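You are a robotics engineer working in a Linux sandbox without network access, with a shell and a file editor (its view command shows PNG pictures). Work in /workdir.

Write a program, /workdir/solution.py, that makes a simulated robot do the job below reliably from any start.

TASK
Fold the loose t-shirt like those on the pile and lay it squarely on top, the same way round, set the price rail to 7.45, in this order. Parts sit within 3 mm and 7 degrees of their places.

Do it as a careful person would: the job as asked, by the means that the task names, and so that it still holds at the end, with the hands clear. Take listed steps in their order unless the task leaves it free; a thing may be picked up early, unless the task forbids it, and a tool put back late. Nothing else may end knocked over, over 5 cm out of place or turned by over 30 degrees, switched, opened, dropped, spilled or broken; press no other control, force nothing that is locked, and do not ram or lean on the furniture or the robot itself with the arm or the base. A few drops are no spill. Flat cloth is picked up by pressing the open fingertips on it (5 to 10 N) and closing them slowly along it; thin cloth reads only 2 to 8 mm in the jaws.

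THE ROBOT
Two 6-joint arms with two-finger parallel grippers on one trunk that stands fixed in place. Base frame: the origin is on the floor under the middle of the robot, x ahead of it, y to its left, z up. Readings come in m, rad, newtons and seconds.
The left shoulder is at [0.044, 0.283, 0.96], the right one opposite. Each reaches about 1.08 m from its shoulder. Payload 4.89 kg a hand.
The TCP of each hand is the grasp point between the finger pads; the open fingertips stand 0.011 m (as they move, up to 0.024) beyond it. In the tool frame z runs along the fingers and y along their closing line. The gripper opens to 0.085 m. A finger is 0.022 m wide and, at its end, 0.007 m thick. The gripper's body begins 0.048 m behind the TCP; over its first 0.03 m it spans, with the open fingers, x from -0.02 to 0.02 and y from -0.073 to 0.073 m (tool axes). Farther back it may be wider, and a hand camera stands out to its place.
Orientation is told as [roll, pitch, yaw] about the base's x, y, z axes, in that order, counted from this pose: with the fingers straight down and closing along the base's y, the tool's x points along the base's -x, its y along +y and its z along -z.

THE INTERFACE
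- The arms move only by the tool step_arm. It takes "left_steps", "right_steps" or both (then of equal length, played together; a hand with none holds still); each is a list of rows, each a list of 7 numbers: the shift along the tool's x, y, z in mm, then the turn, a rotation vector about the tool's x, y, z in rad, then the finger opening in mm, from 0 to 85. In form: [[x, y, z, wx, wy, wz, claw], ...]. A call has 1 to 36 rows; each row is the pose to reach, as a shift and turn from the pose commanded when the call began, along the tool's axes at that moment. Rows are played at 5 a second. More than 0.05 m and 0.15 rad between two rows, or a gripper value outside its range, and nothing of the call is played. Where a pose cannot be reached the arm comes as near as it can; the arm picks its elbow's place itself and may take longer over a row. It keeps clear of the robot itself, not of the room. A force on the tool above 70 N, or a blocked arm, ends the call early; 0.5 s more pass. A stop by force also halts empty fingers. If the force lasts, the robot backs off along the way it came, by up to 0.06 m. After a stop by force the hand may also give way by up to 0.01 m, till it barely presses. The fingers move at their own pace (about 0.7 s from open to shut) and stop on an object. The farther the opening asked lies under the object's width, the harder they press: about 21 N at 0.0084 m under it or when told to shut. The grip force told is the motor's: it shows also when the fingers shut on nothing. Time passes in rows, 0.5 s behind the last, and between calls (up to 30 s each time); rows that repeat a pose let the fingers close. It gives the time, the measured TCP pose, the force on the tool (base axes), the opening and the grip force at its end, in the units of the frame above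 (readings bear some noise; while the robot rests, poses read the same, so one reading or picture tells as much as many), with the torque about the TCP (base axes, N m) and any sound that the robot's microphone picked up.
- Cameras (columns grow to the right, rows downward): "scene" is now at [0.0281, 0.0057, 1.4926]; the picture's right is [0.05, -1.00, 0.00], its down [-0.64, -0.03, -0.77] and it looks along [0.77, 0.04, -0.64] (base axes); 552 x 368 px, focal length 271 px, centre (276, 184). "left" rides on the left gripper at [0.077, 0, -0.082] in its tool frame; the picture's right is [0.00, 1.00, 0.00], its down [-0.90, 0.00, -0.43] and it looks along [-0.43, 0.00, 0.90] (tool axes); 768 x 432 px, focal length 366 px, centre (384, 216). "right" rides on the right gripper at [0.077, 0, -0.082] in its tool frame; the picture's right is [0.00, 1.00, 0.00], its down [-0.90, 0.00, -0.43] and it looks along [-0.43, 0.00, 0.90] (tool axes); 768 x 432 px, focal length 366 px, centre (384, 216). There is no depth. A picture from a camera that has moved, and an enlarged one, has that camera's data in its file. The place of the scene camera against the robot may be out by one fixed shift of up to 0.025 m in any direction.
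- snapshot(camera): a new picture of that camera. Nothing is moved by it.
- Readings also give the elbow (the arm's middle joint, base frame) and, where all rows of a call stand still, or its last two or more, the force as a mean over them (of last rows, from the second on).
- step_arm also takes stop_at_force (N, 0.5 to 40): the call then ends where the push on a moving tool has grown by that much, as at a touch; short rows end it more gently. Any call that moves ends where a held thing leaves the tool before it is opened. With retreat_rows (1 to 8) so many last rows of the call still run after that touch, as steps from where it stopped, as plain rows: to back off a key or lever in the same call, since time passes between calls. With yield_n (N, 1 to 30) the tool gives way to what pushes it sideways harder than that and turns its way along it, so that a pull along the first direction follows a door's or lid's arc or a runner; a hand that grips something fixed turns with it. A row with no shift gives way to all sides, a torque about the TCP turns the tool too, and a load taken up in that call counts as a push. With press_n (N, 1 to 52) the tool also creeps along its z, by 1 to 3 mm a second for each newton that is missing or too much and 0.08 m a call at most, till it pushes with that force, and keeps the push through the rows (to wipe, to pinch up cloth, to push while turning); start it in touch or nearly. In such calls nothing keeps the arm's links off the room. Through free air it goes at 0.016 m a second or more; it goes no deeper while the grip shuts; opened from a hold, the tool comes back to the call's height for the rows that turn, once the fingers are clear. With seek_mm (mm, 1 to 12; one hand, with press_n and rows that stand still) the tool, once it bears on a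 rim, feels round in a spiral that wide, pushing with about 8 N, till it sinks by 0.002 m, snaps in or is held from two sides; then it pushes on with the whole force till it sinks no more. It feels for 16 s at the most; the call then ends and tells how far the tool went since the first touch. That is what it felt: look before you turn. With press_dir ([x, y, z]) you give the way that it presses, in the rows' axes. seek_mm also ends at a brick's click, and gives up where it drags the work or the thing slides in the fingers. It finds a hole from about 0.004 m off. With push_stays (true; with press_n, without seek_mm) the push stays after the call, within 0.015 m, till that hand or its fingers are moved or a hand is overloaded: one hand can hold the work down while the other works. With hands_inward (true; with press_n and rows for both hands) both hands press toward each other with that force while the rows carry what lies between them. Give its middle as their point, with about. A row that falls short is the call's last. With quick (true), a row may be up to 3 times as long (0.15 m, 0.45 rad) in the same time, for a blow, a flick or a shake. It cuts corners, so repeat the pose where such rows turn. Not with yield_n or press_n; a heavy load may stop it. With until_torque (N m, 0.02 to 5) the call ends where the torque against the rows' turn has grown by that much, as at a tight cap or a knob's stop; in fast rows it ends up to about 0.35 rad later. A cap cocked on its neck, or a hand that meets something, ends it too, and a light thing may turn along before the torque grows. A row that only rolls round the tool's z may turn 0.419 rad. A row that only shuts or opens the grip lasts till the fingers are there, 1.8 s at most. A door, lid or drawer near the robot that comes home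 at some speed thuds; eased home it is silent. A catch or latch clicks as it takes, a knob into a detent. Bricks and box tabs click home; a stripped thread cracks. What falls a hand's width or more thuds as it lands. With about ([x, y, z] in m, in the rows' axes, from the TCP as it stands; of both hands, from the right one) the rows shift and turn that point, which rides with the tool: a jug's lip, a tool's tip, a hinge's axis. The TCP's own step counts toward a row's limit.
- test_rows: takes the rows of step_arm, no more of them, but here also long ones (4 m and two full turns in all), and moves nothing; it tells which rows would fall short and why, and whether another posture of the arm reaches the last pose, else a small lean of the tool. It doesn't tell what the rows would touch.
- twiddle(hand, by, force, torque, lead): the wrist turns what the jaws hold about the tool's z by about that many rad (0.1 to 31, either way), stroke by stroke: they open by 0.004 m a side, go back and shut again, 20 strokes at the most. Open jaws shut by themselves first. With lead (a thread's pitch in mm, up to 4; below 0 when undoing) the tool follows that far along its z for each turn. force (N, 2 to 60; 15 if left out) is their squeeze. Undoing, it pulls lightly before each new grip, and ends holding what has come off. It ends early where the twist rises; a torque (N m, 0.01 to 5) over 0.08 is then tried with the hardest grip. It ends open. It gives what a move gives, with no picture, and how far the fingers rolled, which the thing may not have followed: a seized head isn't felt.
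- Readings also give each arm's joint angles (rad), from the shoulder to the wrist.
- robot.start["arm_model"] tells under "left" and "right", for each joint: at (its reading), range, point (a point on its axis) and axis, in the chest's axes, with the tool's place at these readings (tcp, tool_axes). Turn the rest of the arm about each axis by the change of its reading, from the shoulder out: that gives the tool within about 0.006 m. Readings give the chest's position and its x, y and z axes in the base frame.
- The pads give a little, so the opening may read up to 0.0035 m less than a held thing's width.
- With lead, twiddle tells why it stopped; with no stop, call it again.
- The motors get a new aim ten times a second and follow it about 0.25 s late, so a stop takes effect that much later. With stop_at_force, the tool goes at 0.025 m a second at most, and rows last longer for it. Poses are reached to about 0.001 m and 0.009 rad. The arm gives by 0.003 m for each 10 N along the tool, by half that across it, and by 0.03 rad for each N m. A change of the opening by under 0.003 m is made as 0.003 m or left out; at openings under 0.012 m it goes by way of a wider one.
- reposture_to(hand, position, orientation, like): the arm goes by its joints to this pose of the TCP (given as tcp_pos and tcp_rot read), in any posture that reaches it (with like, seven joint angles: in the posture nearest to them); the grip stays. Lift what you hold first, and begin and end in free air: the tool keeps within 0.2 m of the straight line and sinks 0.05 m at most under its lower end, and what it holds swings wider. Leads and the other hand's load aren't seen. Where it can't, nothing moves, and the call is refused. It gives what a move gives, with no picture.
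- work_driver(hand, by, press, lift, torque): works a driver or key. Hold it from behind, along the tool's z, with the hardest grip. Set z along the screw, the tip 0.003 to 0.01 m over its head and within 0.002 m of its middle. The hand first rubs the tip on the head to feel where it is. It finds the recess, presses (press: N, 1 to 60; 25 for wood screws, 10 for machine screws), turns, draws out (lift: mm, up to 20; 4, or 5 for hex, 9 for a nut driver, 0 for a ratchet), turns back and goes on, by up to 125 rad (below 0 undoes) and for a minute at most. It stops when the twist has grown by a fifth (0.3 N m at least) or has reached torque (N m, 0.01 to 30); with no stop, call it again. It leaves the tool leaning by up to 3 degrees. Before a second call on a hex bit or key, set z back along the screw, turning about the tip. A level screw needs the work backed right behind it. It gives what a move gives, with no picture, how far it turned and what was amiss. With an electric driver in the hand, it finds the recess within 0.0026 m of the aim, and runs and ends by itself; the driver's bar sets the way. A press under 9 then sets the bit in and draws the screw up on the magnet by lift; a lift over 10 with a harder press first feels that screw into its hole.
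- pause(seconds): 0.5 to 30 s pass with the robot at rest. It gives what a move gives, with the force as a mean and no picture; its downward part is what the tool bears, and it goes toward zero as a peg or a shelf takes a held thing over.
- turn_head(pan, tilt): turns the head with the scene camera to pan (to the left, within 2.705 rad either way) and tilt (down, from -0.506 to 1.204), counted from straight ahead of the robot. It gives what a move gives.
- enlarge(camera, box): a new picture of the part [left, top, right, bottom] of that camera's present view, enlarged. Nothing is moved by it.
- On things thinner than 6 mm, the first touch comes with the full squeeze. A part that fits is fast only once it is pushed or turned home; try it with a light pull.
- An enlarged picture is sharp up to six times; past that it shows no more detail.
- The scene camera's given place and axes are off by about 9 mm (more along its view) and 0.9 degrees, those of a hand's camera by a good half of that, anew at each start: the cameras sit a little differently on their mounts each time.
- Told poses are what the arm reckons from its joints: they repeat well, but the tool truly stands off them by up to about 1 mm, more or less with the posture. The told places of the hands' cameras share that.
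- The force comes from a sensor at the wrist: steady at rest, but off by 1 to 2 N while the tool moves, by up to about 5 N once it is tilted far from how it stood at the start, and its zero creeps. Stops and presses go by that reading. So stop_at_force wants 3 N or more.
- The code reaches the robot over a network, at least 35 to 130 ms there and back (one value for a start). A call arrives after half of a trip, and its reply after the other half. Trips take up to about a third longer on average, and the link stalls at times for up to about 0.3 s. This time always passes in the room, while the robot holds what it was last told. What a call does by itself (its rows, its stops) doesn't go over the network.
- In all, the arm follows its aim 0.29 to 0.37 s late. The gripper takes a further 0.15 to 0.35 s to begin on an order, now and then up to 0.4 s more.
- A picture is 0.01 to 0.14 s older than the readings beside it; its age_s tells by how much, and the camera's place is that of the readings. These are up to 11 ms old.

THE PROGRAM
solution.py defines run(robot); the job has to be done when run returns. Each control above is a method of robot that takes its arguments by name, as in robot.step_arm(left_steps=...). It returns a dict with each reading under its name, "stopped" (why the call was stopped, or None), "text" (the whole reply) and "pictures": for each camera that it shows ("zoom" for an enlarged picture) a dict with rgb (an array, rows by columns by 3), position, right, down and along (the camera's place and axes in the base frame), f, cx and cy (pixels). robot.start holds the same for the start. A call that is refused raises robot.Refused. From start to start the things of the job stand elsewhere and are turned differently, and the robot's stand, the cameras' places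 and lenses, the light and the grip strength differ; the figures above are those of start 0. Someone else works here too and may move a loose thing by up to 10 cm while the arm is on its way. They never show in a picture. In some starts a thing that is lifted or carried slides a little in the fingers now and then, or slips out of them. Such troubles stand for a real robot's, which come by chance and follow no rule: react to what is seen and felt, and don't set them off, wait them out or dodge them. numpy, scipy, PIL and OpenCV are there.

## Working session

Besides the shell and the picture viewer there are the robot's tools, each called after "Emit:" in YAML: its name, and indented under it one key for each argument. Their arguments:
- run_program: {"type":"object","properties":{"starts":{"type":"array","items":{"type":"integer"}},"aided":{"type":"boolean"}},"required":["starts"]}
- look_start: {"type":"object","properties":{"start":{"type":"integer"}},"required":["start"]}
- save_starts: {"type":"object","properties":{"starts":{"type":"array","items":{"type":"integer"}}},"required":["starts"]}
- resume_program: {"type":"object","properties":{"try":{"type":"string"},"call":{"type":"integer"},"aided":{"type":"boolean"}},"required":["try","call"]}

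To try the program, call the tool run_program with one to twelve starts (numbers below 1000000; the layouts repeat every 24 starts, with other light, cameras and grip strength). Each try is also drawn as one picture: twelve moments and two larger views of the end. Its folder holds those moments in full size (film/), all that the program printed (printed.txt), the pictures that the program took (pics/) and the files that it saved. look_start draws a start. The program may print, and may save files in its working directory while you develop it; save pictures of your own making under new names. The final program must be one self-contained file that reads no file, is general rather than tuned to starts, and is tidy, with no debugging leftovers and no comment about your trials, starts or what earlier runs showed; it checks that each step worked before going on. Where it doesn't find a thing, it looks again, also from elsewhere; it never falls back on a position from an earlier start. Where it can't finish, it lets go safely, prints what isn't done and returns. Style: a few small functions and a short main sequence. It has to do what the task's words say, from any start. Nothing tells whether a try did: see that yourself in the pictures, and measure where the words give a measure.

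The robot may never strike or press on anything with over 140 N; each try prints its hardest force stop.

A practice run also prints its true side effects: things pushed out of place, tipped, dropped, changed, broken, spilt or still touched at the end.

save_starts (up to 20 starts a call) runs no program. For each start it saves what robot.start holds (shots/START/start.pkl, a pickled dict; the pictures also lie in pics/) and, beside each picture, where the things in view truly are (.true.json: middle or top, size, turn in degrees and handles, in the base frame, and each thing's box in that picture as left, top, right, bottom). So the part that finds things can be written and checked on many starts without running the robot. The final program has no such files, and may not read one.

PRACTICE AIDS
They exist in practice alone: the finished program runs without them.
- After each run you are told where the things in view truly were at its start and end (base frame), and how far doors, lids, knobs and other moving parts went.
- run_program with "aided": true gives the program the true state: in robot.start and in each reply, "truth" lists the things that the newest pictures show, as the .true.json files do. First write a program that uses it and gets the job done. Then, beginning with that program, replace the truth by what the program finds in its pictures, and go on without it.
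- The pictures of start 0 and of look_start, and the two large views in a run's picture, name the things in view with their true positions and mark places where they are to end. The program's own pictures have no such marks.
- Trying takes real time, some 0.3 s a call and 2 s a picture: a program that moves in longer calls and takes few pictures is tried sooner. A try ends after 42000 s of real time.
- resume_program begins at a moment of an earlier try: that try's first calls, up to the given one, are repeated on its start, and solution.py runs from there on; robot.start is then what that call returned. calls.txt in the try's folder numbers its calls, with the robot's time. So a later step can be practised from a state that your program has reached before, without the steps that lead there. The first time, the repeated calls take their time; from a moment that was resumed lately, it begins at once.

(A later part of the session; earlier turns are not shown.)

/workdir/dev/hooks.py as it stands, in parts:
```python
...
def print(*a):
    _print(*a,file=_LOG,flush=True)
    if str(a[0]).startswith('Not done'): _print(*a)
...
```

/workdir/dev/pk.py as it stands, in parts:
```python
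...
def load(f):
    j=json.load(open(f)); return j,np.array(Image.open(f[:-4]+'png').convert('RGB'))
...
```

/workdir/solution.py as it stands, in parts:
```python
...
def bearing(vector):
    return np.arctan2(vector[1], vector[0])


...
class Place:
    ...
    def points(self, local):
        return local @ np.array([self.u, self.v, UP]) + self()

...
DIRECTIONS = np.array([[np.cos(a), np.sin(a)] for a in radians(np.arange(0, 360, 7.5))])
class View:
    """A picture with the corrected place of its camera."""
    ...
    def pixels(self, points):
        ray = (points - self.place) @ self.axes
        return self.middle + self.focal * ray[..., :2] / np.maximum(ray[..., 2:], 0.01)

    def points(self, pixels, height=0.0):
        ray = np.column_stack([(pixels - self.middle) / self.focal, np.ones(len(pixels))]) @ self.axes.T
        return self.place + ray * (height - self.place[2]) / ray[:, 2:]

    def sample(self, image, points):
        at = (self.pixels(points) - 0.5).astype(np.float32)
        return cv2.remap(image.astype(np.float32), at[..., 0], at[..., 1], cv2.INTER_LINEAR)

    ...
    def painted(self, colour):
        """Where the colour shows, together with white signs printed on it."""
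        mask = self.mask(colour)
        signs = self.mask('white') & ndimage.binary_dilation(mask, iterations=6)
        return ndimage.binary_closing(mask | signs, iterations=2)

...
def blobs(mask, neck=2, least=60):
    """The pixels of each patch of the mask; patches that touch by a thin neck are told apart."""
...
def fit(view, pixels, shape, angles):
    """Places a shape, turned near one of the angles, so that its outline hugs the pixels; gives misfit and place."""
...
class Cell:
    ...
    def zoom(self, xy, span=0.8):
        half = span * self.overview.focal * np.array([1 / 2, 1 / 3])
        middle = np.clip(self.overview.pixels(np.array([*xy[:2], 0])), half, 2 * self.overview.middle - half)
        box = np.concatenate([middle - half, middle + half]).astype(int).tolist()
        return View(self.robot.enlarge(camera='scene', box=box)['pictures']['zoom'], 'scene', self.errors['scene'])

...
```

```bash
cd /workdir && sed -n 800,1200p solution.py
```

```text
    return False


def pushed(pile, point, shift):
    """Where the pile comes to lie when its point (u, v) is taken along by the shift: it swings like a trailer."""
    lever, before = np.linalg.norm(point), wrapped(pile.angle + bearing(point) - bearing(shift))
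    after = 2 * np.arctan(np.tan(before / 2) * np.exp(-np.linalg.norm(shift) * lever / (0.0056 + lever ** 2)))
    return placed(point, (pile(*point) + shift)[:2], pile.angle + after - before)


def strokes_toward(pile, goal):
    """The pushes that bring the pile nearer to the goal, the best first: side, u, shift and where it comes to lie."""
    def miss(place):
        return np.hypot(np.linalg.norm(place.xy - goal.xy), 0.1 * (place.angle - goal.angle))

    strokes = []
    for side, u, slant in product(SIDES.values(), np.linspace(-0.06, 0.06, 9), radians(np.linspace(-40, 40, 9))):
        for distance in np.linspace(0.02, 0.095, 6):
            along, across = distance * np.sin(slant), -side * distance * np.cos(slant) * pile.v
            there = pushed(pile, (u + SLIP * along, side * 0.07), across + (1 - SLIP) * along * pile.u)
            strokes.append((side, u, across + along * pile.u, there))
    return sorted((s for s in strokes if miss(s[-1]) < miss(pile) - 0.004), key=lambda s: miss(s[-1]))


def push_pile(cell, pile, goal):
    """Pushes the bottom of the pile toward the goal with the side of a fingertip; tells whether it could reach."""
    arms = cell.arms
    arms.park()
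    for (side, u, shift, there), pitch, hand in product(strokes_toward(pile, goal), radians(range(0, 46, 3)), SIDES):
        touch = Pose(pile(u, side * 0.101, 0.012), aim(pile.angle, pitch, -side * radians(13), -side * np.pi / 2), 0)
        start, end = touch.moved(side * 0.025 * pile.v), carried(touch, pile, there)._replace(tip=touch.tip + shift)
        above = start.moved(0.1 * UP - 0.04 * pile.u)
        if all(arms.reaches(hand, pose) for pose in (above, start, end)):
            if arms.move(hand, above, start) and not cell.cloth_has_moved():
                arms.move(hand, touch, end, step=0.008)
                arms.move(hand, arms.pose[hand].moved(side * 0.025 * there.v))
            arms.lift(0.14)
            return True
    return False


def return_pile(cell, home):
    """Pushes the pile back to where it stood before it was drawn within reach."""
    for _ in range(7):
        pile = find_pile(cell, FULL_PILE, 0.012)
        if pile.near(home, 0.025, 20) or not push_pile(cell, pile, home):
            break
    if not pile.near(home, 0.045, 27):
        raise Failed('the pile is not back in its place')


def sticks_out(cell):
    """How far cloth shows beyond the outline of a neat pile of three."""
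    pile = find_pile(cell, FULL_PILE, 0.012)
    view = cell.overlook(pile.xy, 0.4)
    stack = blobs(view.painted('yellow'), 5)[0]
    gap = (stack @ DIRECTIONS.T).max(0) - (view.pixels(pile.points(FULL_PILE)) @ DIRECTIONS.T).max(0)
    return gap.max() * np.linalg.norm(pile() - view.place) / view.focal


def stack_shirt(cell):
    """Folds the shirt and lays it on the pile, which is drawn within reach for that and then put back."""
    pile = find_pile(cell)
    clear_tiles(cell, pile)
    packet, home = fold_shirt(cell), None
    try:
        for go in range(10):
            packet, pile = turn_packet(cell, packet), find_pile(cell)
            if not can_lay(cell.arms, pile):
                home = (home or pile) if draw_pile(cell, pile) else home
            elif lay_on_pile(cell, packet, pile, last_try=go > 4):
                break
            packet = find_shirt(cell, ['packet'], packet.angle).place
        else:
            raise Failed('the folded shirt could not be laid on the pile')
    finally:
        if home:
            return_pile(cell, home)
    if sticks_out(cell) > 0.018:
        raise Failed('the shirt does not lie squarely on the pile')


# ---------------------------------------------------------------- the price tiles

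PRICE = {'green': 'pound sign', 'red': '7', 'black': 'point', 'blue': '4', 'purple': '5'}
# The ways a tile can rest, each as its size along u, between the jaws and upward.
STANDING, FLAT, ON_EDGE = (0.030, 0.015, 0.052), (0.052, 0.030, 0.015), (0.052, 0.015, 0.030)
TILE_SHAPES = {size: block(*size[:2], 0, size[2]) for size in (STANDING, FLAT, ON_EDGE)}
ASKEW = (0.045, 0.028, 0.04)
TILE_ANGLES = radians([0, 45, 90, 135])
CLEARLY_SEEN, LOOK_HEIGHT, CARRY_STEP, TILE_GRIP = 0.002, 0.11, 0.014, 6
CARRY_HEIGHT = 0.13  # a tile that has slid down to the fingertips still clears those in the rail


def find_tile(cell, colour, views, shapes=TILE_SHAPES, worst=0.004):
    """How and where the tile rests, as two views agree; one alone can't tell a standing tile from a lying one."""
    earlier, agreed = [], []
    for view in views:
        now = cell.sightings(view, colour, shapes, TILE_ANGLES, worst)
        agreed += [a._replace(misfit=(a.misfit + b.misfit) / 2 + np.linalg.norm(a.place.xy - b.place.xy) / 5)
                   for a in now for b in earlier if a.kind == b.kind]
        agreed += [a._replace(misfit=a.misfit + 0.005) for a in now if a.kind == STANDING]
        earlier += now
        if any(tile.misfit < CLEARLY_SEEN for tile in agreed):
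            break
    return min((tile for tile in agreed if tile.misfit < worst + 0.003), key=lambda tile: tile.misfit, default=None)


def grip_height(size):
    return max(size[2] - 0.019, 0.003)


def over(hand, place, height, opening, spin=0.0):
    """A hand above a tile's place, its jaws closing along v."""
    outward = bearing(place.xy - ARM_BASE[hand])
    return Pose(place(0, 0, height), aim(outward + wrapped(place.angle + spin - outward, np.pi)), opening)


def home_in(cell, colour, tile):
    """The tile as the right hand's camera sees it from right above, or None if it is no longer there."""
    poses = [over('right', tile.place, LOOK_HEIGHT, 60, spin) for spin in (0, np.pi / 2)]
    place = cell.find(map(cell.look_from, poses), colour, TILE_SHAPES[tile.kind], [tile.place.angle], CLEARLY_SEEN)
    return tile._replace(place=place) if place and np.linalg.norm(place.xy - tile.place.xy) < 0.012 else None


def holds_tile(arms, hand):
    return arms.width(hand) > TILE_GRIP + 4


def take_tile(arms, hand, grip, width):
    """Comes down along the fingers to the grip, or until they touch, shuts them and lifts the tile."""
    grip = grip.opened(min(85, 1000 * width + 15))
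    back = -grip.axes[:, 2]
    arms.move(hand, grip.moved((LOOK_HEIGHT - grip.tip[2]) * back), grip.moved(max(0.03, 0.06 - grip.tip[2]) * back))
    arms.move(hand, grip, step=0.005, stop_at_force=5)
    arms.move(hand, *[arms.pose[hand].opened(opening) for opening in (grip.opening - 10, *[TILE_GRIP] * 4)])
    arms.lift(CARRY_HEIGHT, [hand])
    return holds_tile(arms, hand)


def pick_tile(arms, hand, tile):
    return take_tile(arms, hand, over(hand, tile.place, grip_height(tile.kind), 0), tile.kind[1])


def set_down(arms, hand, pose, rim=0.0):
    """Carries the held tile over the pose and lowers it, slowly from the rim on, until it stands on something."""
    pose = pose.opened(TILE_GRIP)
    arms.lift(CARRY_HEIGHT, [hand])
    for height in (CARRY_HEIGHT - pose.tip[2], rim + 0.016):
        if not (arms.move(hand, pose.moved(height * UP), step=CARRY_STEP) and holds_tile(arms, hand)):
            return
    arms.move(hand, pose.moved(-0.006 * UP), step=0.003, stop_at_force=4)


def put_aside(arms, hand, tile, spot):
    set_down(arms, hand, over(hand, Place(spot, radians(-60)), grip_height(tile.kind), 0))


def move_tile(arms, hand, tile, spot):
    gripped = pick_tile(arms, hand, tile)
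    if gripped:
        put_aside(arms, hand, tile, spot)
    return gripped


def clear_tiles(cell, pile):
    """Stands the tiles that are in the way of the shirt or the pile aside."""
    arms = cell.arms

    def aside(x, y):
        return (y < -0.06) & ((x < min(pile.xy[0], 0.95) - 0.18) | (y < pile.xy[1] - 0.16))

    def within_reach(hand):
        return np.linalg.norm(RASTER[..., :2] - ARM_BASE[hand], axis=-1) < 0.87

    def in_the_way(colour, views):
        tile = find_tile(cell, colour, views)
        return tile if tile and not aside(*tile.place.xy) else None

    first_views = list(cell.survey())
    for colour in [colour for colour in PRICE if in_the_way(colour, first_views)]:
        for _ in range(5):
            tile = in_the_way(colour, cell.survey())
            if not tile:
                break
            if arms.reaches('right', over('right', tile.place, CARRY_HEIGHT, 0)):
                hand, allowed = 'right', aside(RASTER[..., 0] + 0.01, RASTER[..., 1] + 0.01)
            else:
                hand, allowed = 'left', within_reach('left') & (RASTER[..., 1] < 0)
            spot = cell.free_spot(allowed & within_reach('right'), (cell.near_edge + 0.11, tile.place.xy[1]), 0.045)
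            tile = home_in(cell, colour, tile) if hand == 'right' else tile
            if tile:
                move_tile(arms, hand, tile, spot)
            arms.let_go([hand])


def toward_top(cell, colour, tile):
    """The place of a fallen tile with u pointing to its top: figures are printed high on the face, the point low."""
    view = cell.look_from(over('right', tile.place, LOOK_HEIGHT, 60, np.pi / 2))
    along = np.arange(-0.021, 0.0215, 0.001)
    strip = np.array([[(u, v, tile.kind[2] / 2) for u in along] for v in np.arange(-0.011, 0.012, 0.001)])
    printed_ahead = np.sum(view.sample(view.shade, tile.place.points(strip)) @ along) > 0
    return Place(tile.place.xy, tile.place.angle + np.pi * (printed_ahead == (colour == 'black')))


def stand_up(cell, colour, tile, spot):
    """Takes a fallen tile, the hand leaning over its top, and tips it upright at the spot; tells if it was gripped."""
    arms, lying = cell.arms, toward_top(cell, colour, tile)
    grip = touching(lying(0.008, 0, 0.002), aim(lying.angle, radians(-30)), 1000 * tile.kind[1])
    twisted = abs(wrapped(lying.angle - bearing(lying.xy - ARM_BASE['right']))) > radians(150)
    if twisted or not arms.reaches('right', grip.moved(-LOOK_HEIGHT * grip.axes[:, 2])):
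        return move_tile(arms, 'right', tile, spot)
    if not take_tile(arms, 'right', grip, tile.kind[1]):
        return False
    set_down(arms, 'right', Pose(spot + (0.026 + (grip.tip - lying()) @ lying.u) * UP, aim(0, radians(60)), 0))
    freed = arms.pose['right'].opened(1000 * tile.kind[1] + 15)
    arms.move('right', freed, freed, freed, freed.moved(-0.04 * freed.axes[:, 2]))
    return True


def fish_out(cell, colour, spot):
    """Grips a tile that lies askew or hemmed in across its outline, either way, and lays it on the spot."""
    arms = cell.arms
    tile = find_tile(cell, colour, cell.survey(), {ASKEW: block(*ASKEW[:2], 0.01, ASKEW[2])}, 0.007)
    for turn in (0, 1) if tile else ():
        view = cell.look_from(Pose(tile.place() + [0.04, 0, LOOK_HEIGHT + 0.02], aim(), 60))
        for pixels in blobs(view.painted(colour), 3, 600):
            middle, sides, degrees = cv2.minAreaRect(view.points(pixels, 0.025)[:, :2].astype(np.float32))
            across = (np.argmin(sides) + turn) % 2
            grip = over('right', Place(middle, radians(degrees + 90 * (1 - across))), 0.004, 0)
            if np.linalg.norm(middle - tile.place.xy) < 0.03 and take_tile(arms, 'right', grip, sides[across]):
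                return set_down(arms, 'right', over('right', Place(spot, 0), 0.004, 0), 0.04)


# ---------------------------------------------------------------- the price rail

RAIL_HEIGHT, POCKET_FLOOR, POCKET_PITCH = 0.026, 0.013, 0.038
RAIL, SEATED = block(0.2, 0.052, 0, RAIL_HEIGHT), block(0.030, 0.015, RAIL_HEIGHT, POCKET_FLOOR + 0.052)


def see_rail(cell, views):
    """The rail, with u running to the robot's right, or None."""
    return cell.find(views, 'wood', RAIL, [-np.pi / 2], 0.003)


def find_rail(cell):
    rail = see_rail(cell, cell.survey())
    if not rail:
        raise Failed('the price rail was not found')
    return rail


def on_rail(rail, place):
    return abs((place() - rail()) @ rail.u) < 0.1 and abs((place() - rail()) @ rail.v) < 0.026


def plan_pockets(cell):
    """Each tile's u on the rail, so that the price reads from the rail's lettered front."""
    rail = find_rail(cell)
    view = cell.overlook(rail.xy, 0.5)
    face = np.array([[(u, -0.026, h) for u in np.arange(-0.065, 0.065, 0.001)] for h in (0.009, 0.012, 0.015)])
    shade = view.sample(view.shade, rail.points(face))
    faces_robot = np.median(abs(shade - ndimage.gaussian_filter1d(shade, 5))) > 0.025
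    return {colour: (pocket - 2) * POCKET_PITCH * (1 if faces_robot else -1) for pocket, colour in enumerate(PRICE)}


def seat_tile(cell, rail, u):
    """Looks at the rail from close by and stands the held tile in the pocket at u; tells whether it went in."""
    arms = cell.arms
    for _ in range(3):
        poses = [Pose(rail(0, 0.035, height), aim(rail.angle + np.pi / 2), TILE_GRIP) for height in (0.13, 0.25)]
        arms.move('right', poses[0], step=CARRY_STEP)
        expected, rail = rail, holds_tile(arms, 'right') and see_rail(cell, map(cell.look_from, poses))
        if not rail:
            return False
        if rail.near(expected, 0.02, 10):
            break
    home = over('right', Place(rail(u), rail.angle), POCKET_FLOOR + grip_height(STANDING), 0)
    set_down(arms, 'right', home, RAIL_HEIGHT - POCKET_FLOOR)
    for feeling in ({}, {'seek_mm': 4}):
        if 0.006 < arms.pose['right'].tip[2] - home.tip[2] < 0.02 and holds_tile(arms, 'right'):
            arms.play([{'right': arms.pose['right']}] * 5, press_n=5, **feeling)
    return arms.pose['right'].tip[2] - home.tip[2] <= 0.006 and holds_tile(arms, 'right')


def place_tile(cell, colour, u):
    """One go at getting a tile into its pocket; one that can't go straight in is put on the table for the next go."""
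    arms, rail = cell.arms, find_rail(cell)
    spot = cell.free_spot(RASTER[..., 0] < cell.near_edge + 0.09, (cell.near_edge + 0.07, 0), 0.08)
    tile = find_tile(cell, colour, cell.survey())
    tile = tile and not on_rail(rail, tile.place) and home_in(cell, colour, tile)
    standing = tile and tile.kind == STANDING
    gripped = tile and (pick_tile(arms, 'right', tile) if standing else stand_up(cell, colour, tile, spot))
    if not gripped:
        fish_out(cell, colour, spot)
    elif standing and not seat_tile(cell, rail, u) and holds_tile(arms, 'right'):
        put_aside(arms, 'right', tile, spot)
    arms.let_go(['right'])


def unseated(cell, pockets):
    """The tiles that are not seen standing in their pockets."""
    rail = find_rail(cell)
    view = cell.overlook(rail.xy, 0.4)
    rail = see_rail(cell, [view]) or rail
    return [colour for colour, u in pockets.items() if not any(
        tile.place.near(Place(rail(u), rail.angle), 0.006, 30)
        for tile in cell.sightings(view, colour, {colour: SEATED}, [rail.angle], 0.004))]


def set_price(cell, pockets):
    """Stands each tile in its pocket, and has further goes at those that are not then seen there."""
    missing = list(pockets)
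    for _ in range(8):
        for colour in missing:
            place_tile(cell, colour, pockets[colour])
        missing = unseated(cell, pockets)
        if not missing:
            return
    raise Failed('these tiles are not in their pockets: ' + ', '.join(PRICE[c] for c in missing))


# ---------------------------------------------------------------- the job

def attempt(cell, what, step, *arguments):
    """Runs a step; where it can't be finished, lets go and says so."""
    try:
        step(cell, *arguments)
    except (Failed, cell.robot.Refused) as reason:
        cell.arms.let_go()
        print(f'Not done: {what} ({reason}).')


def run(robot):
    try:
        cell = Cell(robot)
        pockets = plan_pockets(cell)
    except (Failed, robot.Refused) as reason:
        print(f'Not done: the shirt and the price ({reason}).')
        return
    attempt(cell, 'folding the shirt onto the pile', stack_shirt)
    attempt(cell, 'setting the price', set_price, pockets)
    cell.arms.park()
```

```bash
cd /workdir && head -30 runs/071_start2072/calls.txt | cut -c1-220; echo; for f in fin st off sm.sh zs zsel; do echo "--- $f"; head -30 dev/$f* | cut -c1-200; done; ls runs/071_start2072/pics | wc -l
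```

```text
1 1.1 s turn_head
2 1.2 s snapshot
3 4.1 s step_arm
4 4.2 s enlarge
5 4.3 s enlarge
6 8.4 s step_arm
7 8.5 s snapshot
8 11.1 s step_arm
9 11.1 s snapshot
10 14.5 s step_arm
11 14.6 s snapshot
12 20.2 s step_arm
13 20.3 s snapshot
14 24.7 s step_arm
15 24.8 s enlarge
16 27.6 s step_arm
17 31.1 s step_arm
18 32.4 s step_arm
19 34.6 s step_arm
20 34.7 s enlarge
21 34.8 s enlarge
22 34.9 s enlarge
23 35.0 s enlarge
24 38.4 s step_arm
25 38.5 s snapshot
26 44.1 s step_arm
27 44.1 s snapshot
28 47.5 s step_arm
29 47.5 s snapshot
30 50.1 s step_arm

--- fin
==> dev/fin.py <==
# fin.py dirs: the last close views of pile and rail of each try
import sys,glob,json,numpy as np
from PIL import Image,ImageDraw
ds=sys.argv[1:]; W,H=330,220; n=5
m=Image.new('RGB',(W*n,2*H*((len(ds)+n-1)//n)))
for i,d in enumerate(ds):
    fs=sorted(glob.glob(d+'/pics/*zoom.json'),key=lambda f:int(f.split('/')[-1].split('_')[0]))
    F=[json.load(open(f)) for f in fs]; key='f' if 'f' in F[0] else [k for k in F[0] if 'focal' in k][0]
    top=max(x[key] for x in F); close=[f for f,x in zip(fs,F) if x[key]>0.95*top]
    for r,f in enumerate((close[0],close[-1])):
        im=Image.open(f[:-4]+'png').resize((W,H),Image.LANCZOS); ImageDraw.Draw(im).text((3,3),d[-4:],fill='white')
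        m.paste(im,(W*(i%n),H*(2*(i//n)+r)))
m.save('pics/m.png')

==> dev/final_050.py <==
"""Fold the loose t-shirt, lay it on the pile and set the price rail to 7.45.

Points are in the robot's base frame, except that heights count from the table top.
"""
from collections import namedtuple

import cv2
import numpy as np
from numpy import radians
from scipy import ndimage
from scipy.optimize import least_squares
from scipy.spatial.transform import Rotation


class Failed(Exception):
    """A step could not be done."""


# ---------------------------------------------------------------- geometry

UP = np.array([0.0, 0.0, 1.0])
SIDES = {'left': 1, 'right': -1}
ARM_BASE = {'left': np.array([0.06, 0.42]), 'right': np.array([0.06, -0.42])}
PARKED = {'left': np.array([0.57, 0.68, 0.26]), 'right': np.array([0.57, -0.58, 0.26])}
SHOULDER_HEIGHT = 0.96
ROUGH_TABLE_HEIGHT = 0.74  # the cameras are calibrated to it; the arms measure the true height by touch
FINGERS_DOWN = np.diag([-1.0, 1.0, -1.0])
FINGERTIP = 0.0235  # how far the shut fingertips stand beyond the TCP



==> dev/final_054.py <==
"""Fold the loose t-shirt, lay it on the pile and set the price rail to 7.45.

Points are in the robot's base frame, except that heights count from the table top.
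"""
from collections import namedtuple

import cv2
import numpy as np
from numpy import radians
from scipy import ndimage
from scipy.optimize import least_squares
from scipy.spatial.transform import Rotation


class Failed(Exception):
    """A step could not be done."""


# ---------------------------------------------------------------- geometry

UP = np.array([0.0, 0.0, 1.0])
SIDES = {'left': 1, 'right': -1}
ARM_BASE = {'left': np.array([0.06, 0.42]), 'right': np.array([0.06, -0.42])}
PARKED = {'left': np.array([0.57, 0.68, 0.26]), 'right': np.array([0.57, -0.58, 0.26])}
SHOULDER_HEIGHT = 0.96
ROUGH_TABLE_HEIGHT = 0.74  # the cameras are calibrated to it; the arms measure the true height by touch
FINGERS_DOWN = np.diag([-1.0, 1.0, -1.0])
FINGERTIP = 0.0235  # how far the shut fingertips stand beyond the TCP



==> dev/final_055.py <==
"""Fold the loose t-shirt, lay it on the pile and set the price rail to 7.45.

Points are in the robot's base frame, except that heights count from the table top.
"""
from collections import namedtuple
from itertools import product

import cv2
import numpy as np
from numpy import radians
from scipy import ndimage
from scipy.optimize import least_squares
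from scipy.spatial.transform import Rotation


class Failed(Exception):
    """A step could not be done."""


# ---------------------------------------------------------------- geometry

UP = np.array([0.0, 0.0, 1.0])
SIDES = {'left': 1, 'right': -1}
ARM_BASE = {'left': np.array([0.06, 0.42]), 'right': np.array([0.06, -0.42])}
PARKED = {'left': np.array([0.57, 0.68, 0.26]), 'right': np.array([0.57, -0.58, 0.26])}
SHOULDER_HEIGHT = 0.96
ROUGH_TABLE_HEIGHT = 0.74  # the cameras are calibrated to it; the arms measure the true height by touch
FINGERS_DOWN = np.diag([-1.0, 1.0, -1.0])
FINGERTIP = 0.0235  # how far the shut fingertips stand beyond the TCP


==> dev/final_061.py <==
"""Fold the loose t-shirt, lay it on the pile and set the price rail to 7.45.

Points are in the robot's base frame, except that heights count from the table top.
"""
from collections import namedtuple
from itertools import product

import cv2
import numpy as np
from numpy import radians
from scipy import ndimage
from scipy.optimize import least_squares
from scipy.spatial.transform import Rotation


class Failed(Exception):
    """A step could not be done."""


# ---------------------------------------------------------------- geometry

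UP = np.array([0.0, 0.0, 1.0])
SIDES = {'left': 1, 'right': -1}
ARM_BASE = {'left': np.array([0.06, 0.42]), 'right': np.array([0.06, -0.42])}
PARKED = {'left': np.array([0.57, 0.68, 0.26]), 'right': np.array([0.57, -0.58, 0.26])}
SHOULDER_HEIGHT = 0.96
ROUGH_TABLE_HEIGHT = 0.74  # the cameras are calibrated to it; the arms measure the true height by touch
FINGERS_DOWN = np.diag([-1.0, 1.0, -1.0])
FINGERTIP = 0.0235  # how far the shut fingertips stand beyond the TCP


==> dev/final_063.py <==
"""Fold the loose t-shirt, lay it on the pile and set the price rail to 7.45.

Points are in the robot's base frame, except that heights count from the table top.
"""
from collections import namedtuple
from itertools import product

import cv2
import numpy as np
from numpy import radians
from scipy import ndimage
from scipy.optimize import least_squares
from scipy.spatial.transform import Rotation


class Failed(Exception):
    """A step could not be done."""


# ---------------------------------------------------------------- geometry

UP = np.array([0.0, 0.0, 1.0])
SIDES = {'left': 1, 'right': -1}
ARM_BASE = {'left': np.array([0.06, 0.42]), 'right': np.array([0.06, -0.42])}
PARKED = {'left': np.array([0.57, 0.68, 0.26]), 'right': np.array([0.57, -0.58, 0.26])}
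SHOULDER_HEIGHT = 0.96
ROUGH_TABLE_HEIGHT = 0.74  # the cameras are calibrated to it; the arms measure the true height by touch
FINGERS_DOWN = np.diag([-1.0, 1.0, -1.0])
FINGERTIP = 0.0235  # how far the shut fingertips stand beyond the TCP


==> dev/final_070.py <==
"""Fold the loose t-shirt, lay it on the pile and set the price rail to 7.45.

Points are in the robot's base frame, except that heights count from the table top.
"""
from collections import namedtuple
from itertools import product

import cv2
import numpy as np
from numpy import radians
from scipy import ndimage
from scipy.optimize import least_squares
from scipy.spatial.transform import Rotation


class Failed(Exception):
    """A step could not be done."""


# ---------------------------------------------------------------- geometry

UP = np.array([0.0, 0.0, 1.0])
SIDES = {'left': 1, 'right': -1}
ARM_BASE = {'left': np.array([0.06, 0.42]), 'right': np.array([0.06, -0.42])}
PARKED = {'left': np.array([0.57, 0.68, 0.26]), 'right': np.array([0.57, -0.58, 0.26])}
SHOULDER_HEIGHT = 0.96
ROUGH_TABLE_HEIGHT = 0.74  # the cameras are calibrated to it; the arms measure the true height by touch
FINGERS_DOWN = np.diag([-1.0, 1.0, -1.0])
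FINGERTIP = 0.0235  # how far the shut fingertips stand beyond the TCP


==> dev/final_071.py <==
"""Fold the loose t-shirt, lay it on the pile and set the price rail to 7.45.

Points are in the robot's base frame, except that heights count from the table top.
"""
from collections import namedtuple
from itertools import product

import cv2
import numpy as np
from numpy import radians
from scipy import ndimage
from scipy.optimize import least_squares
from scipy.spatial.transform import Rotation


class Failed(Exception):
    """A step could not be done."""


# ---------------------------------------------------------------- geometry

UP = np.array([0.0, 0.0, 1.0])
SIDES = {'left': 1, 'right': -1}
ARM_BASE = {'left': np.array([0.06, 0.42]), 'right': np.array([0.06, -0.42])}
PARKED = {'left': np.array([0.57, 0.68, 0.26]), 'right': np.array([0.57, -0.58, 0.26])}
SHOULDER_HEIGHT = 0.96
ROUGH_TABLE_HEIGHT = 0.74  # the cameras are calibrated to it; the arms measure the true height by touch
FINGERS_DOWN = np.diag([-1.0, 1.0, -1.0])
FINGERTIP = 0.0235  # how far the shut fingertips stand beyond the TCP

--- st
==> dev/st.py <==
_START='2048'; _AP=0.038

==> dev/strips.py <==
# strips.py dirs: the pictures at which the half and the strip were first seen
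import sys,re,subprocess
from PIL import Image, ImageDraw
T=[]
for d in sys.argv[1:]:
    log=open(d+'/log.txt').read()
    for st in ('half','strip'):
        m=re.search(r'find_shirt -> '+st+r'.*t=(\d+)',log)
        if not m: continue
        t=int(m.group(1))
        f=subprocess.run(['python3','dev/at.py',d,str(t-1),str(t+1),'zoom'],capture_output=True,text=True).stdout.split()[0]
        im=Image.open(f).convert('RGB').crop((130,40,480,340)); ImageDraw.Draw(im).text((2,2),d[5:],fill='red'); T.append(im)
o=Image.new('RGB',(350*4,300*((len(T)+3)//4)))
for i,im in enumerate(T): o.paste(im,(350*(i%4),300*(i//4)))
o.save('pics/m.png')
--- off
import json,pickle,numpy as np,cv2
def truth(i):
    th={}
    for c in ('left','right','scene'):
        for t in json.load(open(f'/workdir/shots/{i}/pics/000_{c}.true.json'))['things']:
            th.setdefault(t['name'],{}).update(t)
    return th
def start(i): return pickle.load(open(f'/workdir/shots/{i}/start.pkl','rb'))
def load(f):
    d=json.load(open(f[:-4]+'.json')); d={k:(np.array(v) if isinstance(v,list) else v) for k,v in d.items()}
    d['rgb']=cv2.imread(f)[:,:,::-1].copy(); return d
def proj(pic,P):
    d=np.asarray(P,float)-pic['position']; z=d@pic['along']
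    return np.stack([pic['cx']+pic['f']*(d@pic['right'])/z,pic['cy']+pic['f']*(d@pic['down'])/z],-1)
def ortho(pic,z,x0,x1,y0,y1,res=0.002):
    X,Y=np.meshgrid(np.arange(x1,x0,-res),np.arange(y1,y0,-res),indexing='ij')
    uv=proj(pic,np.stack([X,Y,np.full_like(X,z)],-1)).astype(np.float32)-0.5
    return cv2.remap(pic['rgb'],uv[...,0],uv[...,1],cv2.INTER_LINEAR)
def grid(im,x0,x1,y0,y1,res,step=0.1):
    im=im.copy()
    for x in np.arange(np.ceil(x0/step)*step,x1,step):
        r=int(round((x1-x)/res)); im[r:r+1,::3]=255; cv2.putText(im,'%.2f'%x,(0,r),0,0.35,(255,0,0))
    for y in np.arange(np.ceil(y0/step)*step,y1,step):
        c=int(round((y1-y)/res)); im[::3,c:c+1]=255; cv2.putText(im,'%.2f'%y,(c,10),0,0.35,(255,0,0))
    return im
--- sm.sh
# sm.sh dirs: one line per try
for d in "$@"; do echo ${d#runs/} $(grep -B1 lay_on_pile $d/log.txt | grep holds | cut -d' ' -f5,6) $(grep -o "sticks_out -> ......" $d/log.txt) pinches $(grep -c holds_cloth $d/log.txt) $(grep -c "ho
--- zs
==> dev/zs.py <==
import glob,json,subprocess,sys
fs=[]
for d in sys.argv[2:]:
    g=[(f,json.load(open(f[:-4]+'.json'))['f']) for f in sorted(glob.glob(d+'/pics/*zoom*.png'))]
    a=[f for f,k in g if 552/0.42<k<552/0.38]; b=[f for f,k in g if k>552/0.36]
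    if not a: continue
    fs+=[a[0],a[1] if len(a)>1 else a[0],b[-1] if b else a[-1]]
subprocess.run(['python3','dev/mont.py','6',sys.argv[1]]+fs)

==> dev/zsel.py <==
# zsel.py COLS WIDTH maxspan run-dirs: montage of the close zooms (large focal length) of each run
import sys,glob,json,subprocess
fs=[]
for d in sys.argv[4:]:
    g=[f for f in sorted(glob.glob(d+'/pics/*zoom*.png')) if json.load(open(f[:-4]+'.json'))['f']>552/float(sys.argv[3])]
    fs+=g
subprocess.run(['python3','/workdir/dev/mont.py',sys.argv[1],sys.argv[2]]+fs)
--- zsel
# zsel.py COLS WIDTH maxspan run-dirs: montage of the close zooms (large focal length) of each run
import sys,glob,json,subprocess
fs=[]
for d in sys.argv[4:]:
    g=[f for f in sorted(glob.glob(d+'/pics/*zoom*.png')) if json.load(open(f[:-4]+'.json'))['f']>552/float(sys.argv[3])]
    fs+=g
subprocess.run(['python3','/workdir/dev/mont.py',sys.argv[1],sys.argv[2]]+fs)
268
```

```bash
cd /workdir && cat > dev/meas.py <<'EOF'
# meas.py dirs: how far cloth shows beyond a neat pile of three; rounds at the rail
import sys,glob,json,numpy as np
sys.path.insert(0,'/workdir'); sys.path.insert(0,'/workdir/dev')
import solution as S, off
for d in sys.argv[1:]:
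    fs=sorted(glob.glob(d+'/pics/*zoom.json'),key=lambda f:int(f.split('/')[-1].split('_')[0]))
    F=[json.load(open(f))['f'] for f in fs]; close=[f for f,x in zip(fs,F) if x>0.95*max(F)]
    v=S.View(off.load(close[0][:-4]+'png'),'scene',np.zeros(6))
    px=S.blobs(v.painted('yellow'),5)[0]
    m,p=S.fit(v,px,S.FULL_PILE,np.radians([-25,25]))
    gap=(px@S.DIRECTIONS.T).max(0)-(v.pixels(p.points(S.FULL_PILE))@S.DIRECTIONS.T).max(0)
    gap*=np.linalg.norm(p()-v.place)/v.focal*1000
    print(d[-4:],'misfit %.1f out %.1f in %.1f angle %.0f'%(m*1000,gap.max(),gap.min(),np.degrees(p.angle)),'rail rounds',len(close)-1,[int(c.split('/')[-1].split('_')[0]) for c in close])
EOF
python3 dev/meas.py runs/071*; rm -rf __pycache__
```

```text
2070 misfit 2.9 out 6.6 in -6.9 angle 0 rail rounds 1 [244, 361]
2072 misfit 2.8 out 8.4 in -4.2 angle 12 rail rounds 4 [251, 369, 391, 416, 446]
2076 misfit 6.5 out 15.8 in -4.9 angle 27 rail rounds 1 [196, 320]
2077 misfit 2.9 out 4.3 in -12.1 angle -18 rail rounds 1 [152, 270]
2079 misfit 1.6 out 3.7 in -6.2 angle 5 rail rounds 1 [186, 302]
2082 misfit 1.4 out 8.7 in -4.3 angle -30 rail rounds 1 [227, 351]
2085 misfit 2.5 out 13.8 in -5.1 angle -5 rail rounds 1 [208, 326]
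2087 misfit 3.3 out 4.4 in -11.2 angle -2 rail rounds 1 [175, 288]
2089 misfit 2.5 out 11.9 in -4.0 angle -2 rail rounds 1 [228, 343]
2090 misfit 2.1 out 7.6 in -7.4 angle -7 rail rounds 1 [197, 314]
2091 misfit 2.3 out 8.1 in -9.7 angle -20 rail rounds 1 [227, 336]
2092 misfit 3.0 out 10.1 in -8.6 angle -17 rail rounds 1 [145, 274]
```

```bash
cd /workdir && ls runs/071_start2076/pics | grep -E "^(19[0-9]|32)" | grep png; python3 - <<'EOF'
from PIL import Image,ImageDraw
L=[('2076',196),('2085',208),('2082',227),('2089',228)]
m=Image.new('RGB',(1600,1070))
for i,(s,n) in enumerate(L):
    im=Image.open(f'runs/071_start{s}/pics/{n}_zoom.png'); print(im.size)
    im=im.resize((800,533),Image.LANCZOS); ImageDraw.Draw(im).text((3,3),s,fill='white'); m.paste(im,(800*(i%2),535*(i//2)))
m.save('pics/m.png')
import glob,json
fs=sorted(glob.glob('runs/071_start2072/pics/*zoom.png'),key=lambda f:int(f.split('/')[-1].split('_')[0]))
fs=[f for f in fs if int(f.split('/')[-1].split('_')[0])>251]
print(len(fs))
keep=[];last=-9
for f in fs:
    n=int(f.split('/')[-1].split('_')[0])
    if n-last>3: keep.append(f)
    last=n
m=Image.new('RGB',(400*4,267*((len(keep)+3)//4)))
for i,f in enumerate(keep):
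    im=Image.open(f).resize((400,267),Image.LANCZOS); ImageDraw.Draw(im).text((3,3),f.split('/')[-1],fill='red'); m.paste(im,(400*(i%4),267*(i//4)))
m.save('pics/m2.png')
EOF
```

```text
194_zoom.png
195_zoom.png
196_zoom.png
197_zoom.png
198_zoom.png
199_zoom.png
320_zoom.png
(552, 368)
(552, 368)
(552, 368)
(552, 368)
32
```

View /workdir/pics/m.png

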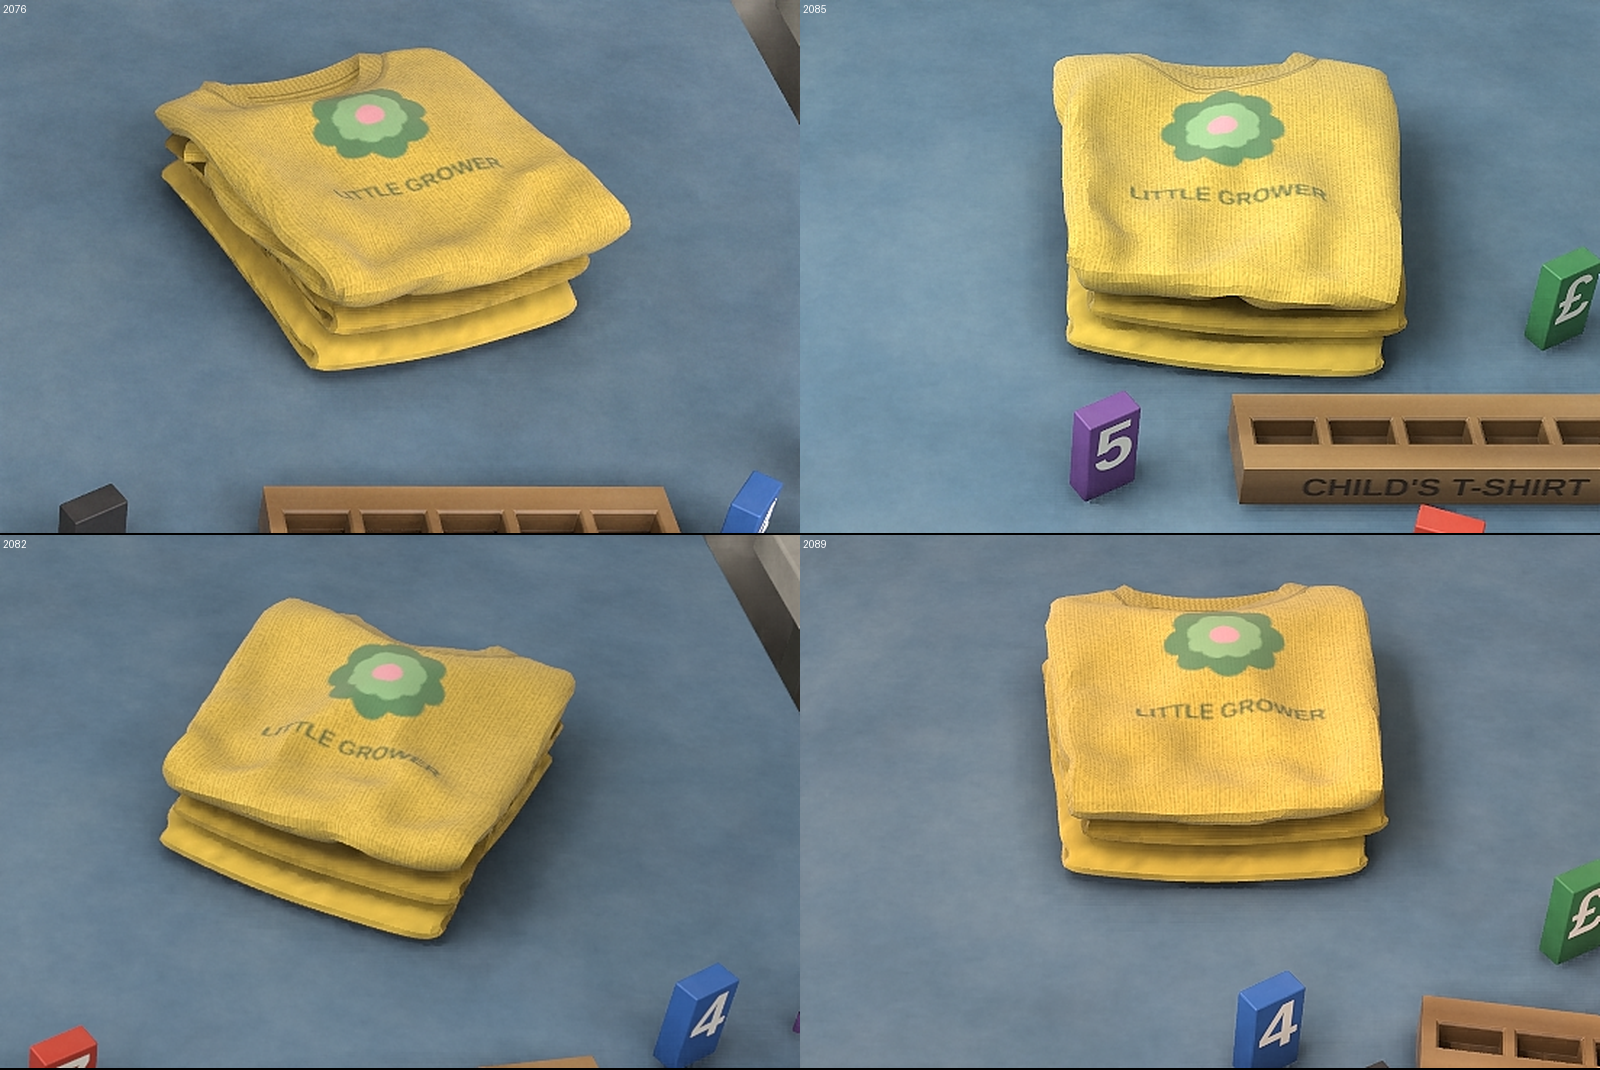

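View /workdir/pics/m2.png

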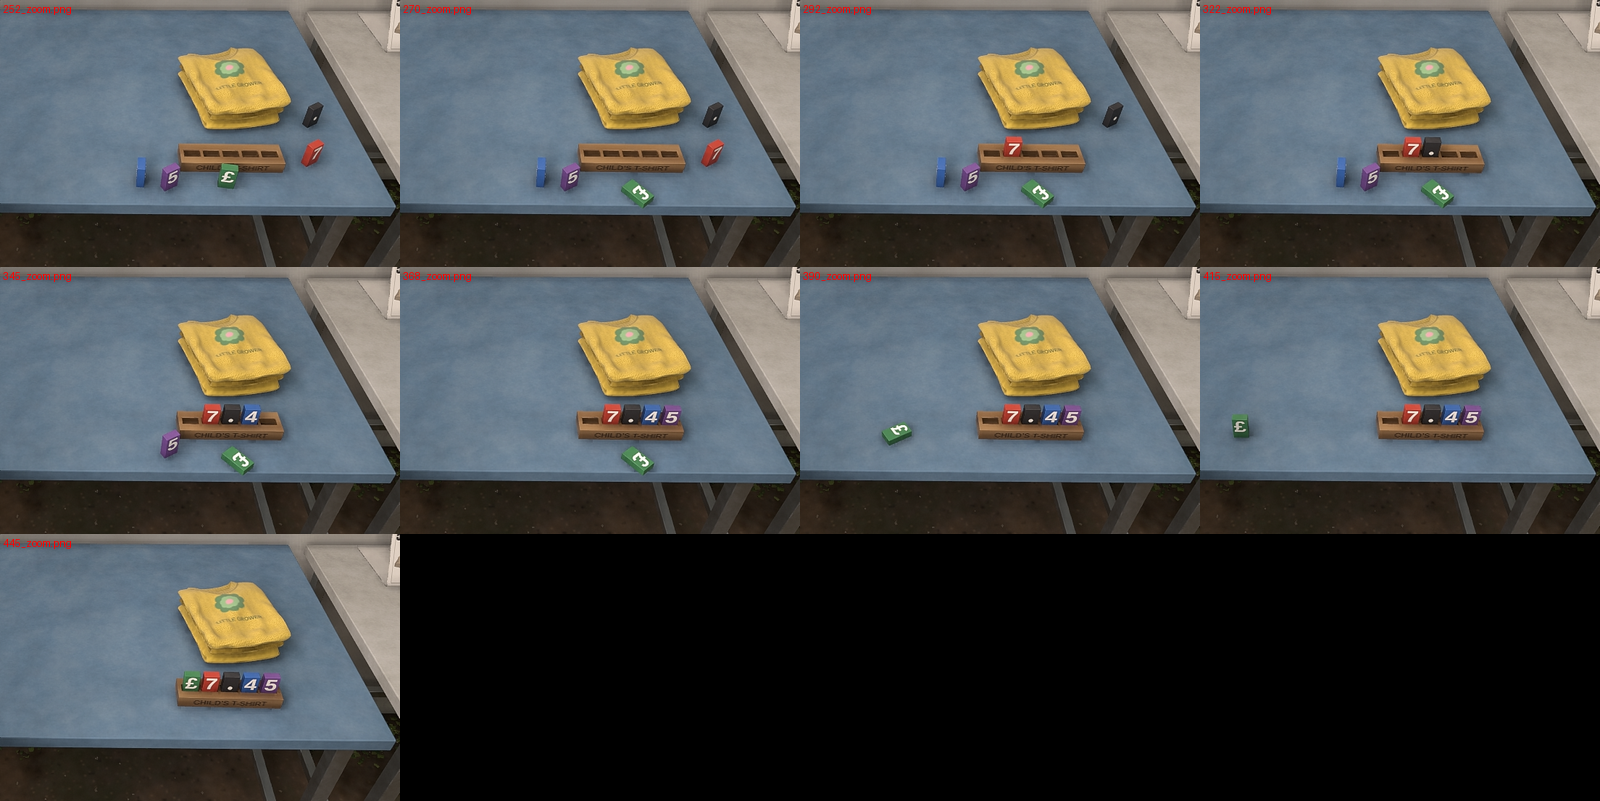

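```bash
cd /workdir && python3 - <<'EOF'
import sys,glob,json,numpy as np
sys.path.insert(0,'/workdir'); sys.path.insert(0,'/workdir/dev')
sys.dont_write_bytecode=True
import solution as S, off
v=S.View(off.load('runs/071_start2076/pics/196_zoom.png'),'scene',np.zeros(6))
k=552/800
pts={'bot_nl':((315,365),0.004),'bot_nr':((577,308),0.006),'bot_fl':((163,177),0.012),
'mid_nl':((335,330),0.024),'mid_nr':((590,263),0.028),
'top_nl':((345,302),0.044),'top_nr':((630,222),0.048),'top_fl':((155,110),0.05),'top_fr':((440,50),0.058)}
P={n:v.points(np.array([p])*k,h)[0] for n,(p,h) in pts.items()}
u=P['bot_fl']-P['bot_nl'];u[2]=0;u/=np.linalg.norm(u);w=np.array([-u[1],u[0],0])
print(np.degrees(S.bearing(u)))
for n,p in P.items(): print(n,np.round(1000*np.array([(p-P['bot_nl'])@u,(p-P['bot_nl'])@w])))
from PIL import Image,ImageDraw
fs=sorted(glob.glob('runs/071_start2072/pics/*.png'),key=lambda f:int(f.split('/')[-1].split('_')[0]))
fs=[f for f in fs if 255<=int(f.split('/')[-1].split('_')[0])<=270 and 'right' in f]
print(fs)
gs=sorted(glob.glob('runs/071_start2076/pics/*right.png'),key=lambda f:int(f.split('/')[-1].split('_')[0]))
print([g.split('/')[-1] for g in gs if int(g.split('/')[-1].split('_')[0])>196])
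m=Image.new('RGB',(400*4,225*((len(fs)+3)//4)))
for i,f in enumerate(fs):
    im=Image.open(f).resize((400,225),Image.LANCZOS); ImageDraw.Draw(im).text((3,3),f.split('/')[-1],fill='red'); m.paste(im,(400*(i%4),225*(i//4)))
m.save('pics/m2.png')
EOF
```

```text
23.614397213647425
bot_nl [0. 0.]
bot_nr [ -19. -165.]
bot_fl [187.  -0.]
mid_nl [  2. -12.]
mid_nr [  -9. -177.]
top_nl [  1. -15.]
top_nr [  -5. -203.]
top_fl [207.  -2.]
top_fr [ 184. -196.]
['runs/071_start2072/pics/256_right.png', 'runs/071_start2072/pics/258_right.png', 'runs/071_start2072/pics/265_right.png']
['201_right.png', '204_right.png', '211_right.png', '223_right.png', '225_right.png', '228_right.png', '230_right.png', '237_right.png', '249_right.png', '251_right.png', '259_right.png', '273_right.png', '275_right.png', '277_right.png', '279_right.png', '287_right.png', '301_right.png', '303_right.png', '310_right.png']
```

View /workdir/pics/m2.png

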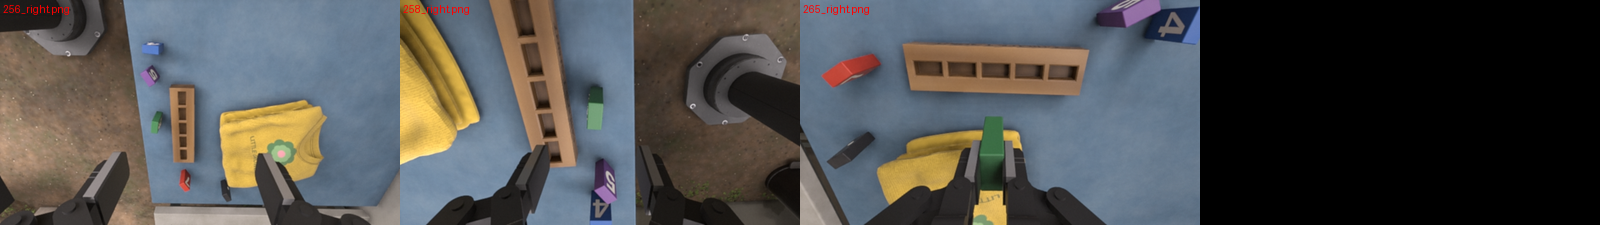

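```bash
cd /workdir && cat > dev/ov.py <<'EOF'
# ov.py dirs: top shirt from above against the pile's outline before the laying
import sys,glob,json,numpy as np,cv2
sys.dont_write_bytecode=True
sys.path.insert(0,'/workdir'); sys.path.insert(0,'/workdir/dev')
import solution as S, off
T=[]
for d in sys.argv[1:]:
    fs=sorted(glob.glob(d+'/pics/*zoom.json'),key=lambda f:int(f.split('/')[-1].split('_')[0]))
    J=[json.load(open(f)) for f in fs]; span=[552/j['f'] for j in J]
    k=max(i for i,s in enumerate(span) if 0.57<s<0.63)
    after=k+1
    before=max(i for i in range(k) if abs(J[i]['cx']-J[after]['cx'])<1 and abs(J[i]['f']-J[after]['f'])<1)
    a,b=(S.View(off.load(fs[i][:-4]+'png'),'scene',np.zeros(6)) for i in (before,after))
    best=min((S.fit(a,px,S.PILE,np.radians([-25,25])) for px in S.blobs(a.painted('yellow'),5) if len(px)>1500),key=lambda r:r[0])
    p=best[1]
    U,V=np.meshgrid(np.arange(0.17,-0.19,-0.001),np.arange(0.15,-0.15,-0.001),indexing='ij')
    row=[]
    for v,h in ((a,0.034),(b,0.058)):
        pts=p.points(np.stack([U,V,np.full_like(U,h)],-1))
        im=np.ascontiguousarray(v.sample(v.picture['rgb'],pts).astype(np.uint8))
        for m,c in ((0,(255,0,0)),(25,(255,255,255))):
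            cv2.rectangle(im,(150-93-m,170-110-m),(150+93+m,170+116+m),c,1)
        row.append(im)
    im=np.hstack(row); cv2.putText(im,'%s a=%.0f y=%.2f x=%.2f'%(d[-4:],np.degrees(p.angle),p.xy[1],p.xy[0]),(3,14),0,0.5,(255,255,255)); T.append(im)
while len(T)%3: T.append(T[0]*0)
cv2.imwrite('/workdir/pics/m.png',np.vstack([np.hstack(T[i:i+3]) for i in range(0,len(T),3)])[:,:,::-1])
EOF
python3 dev/ov.py runs/071*
```

```text
(no output)
```

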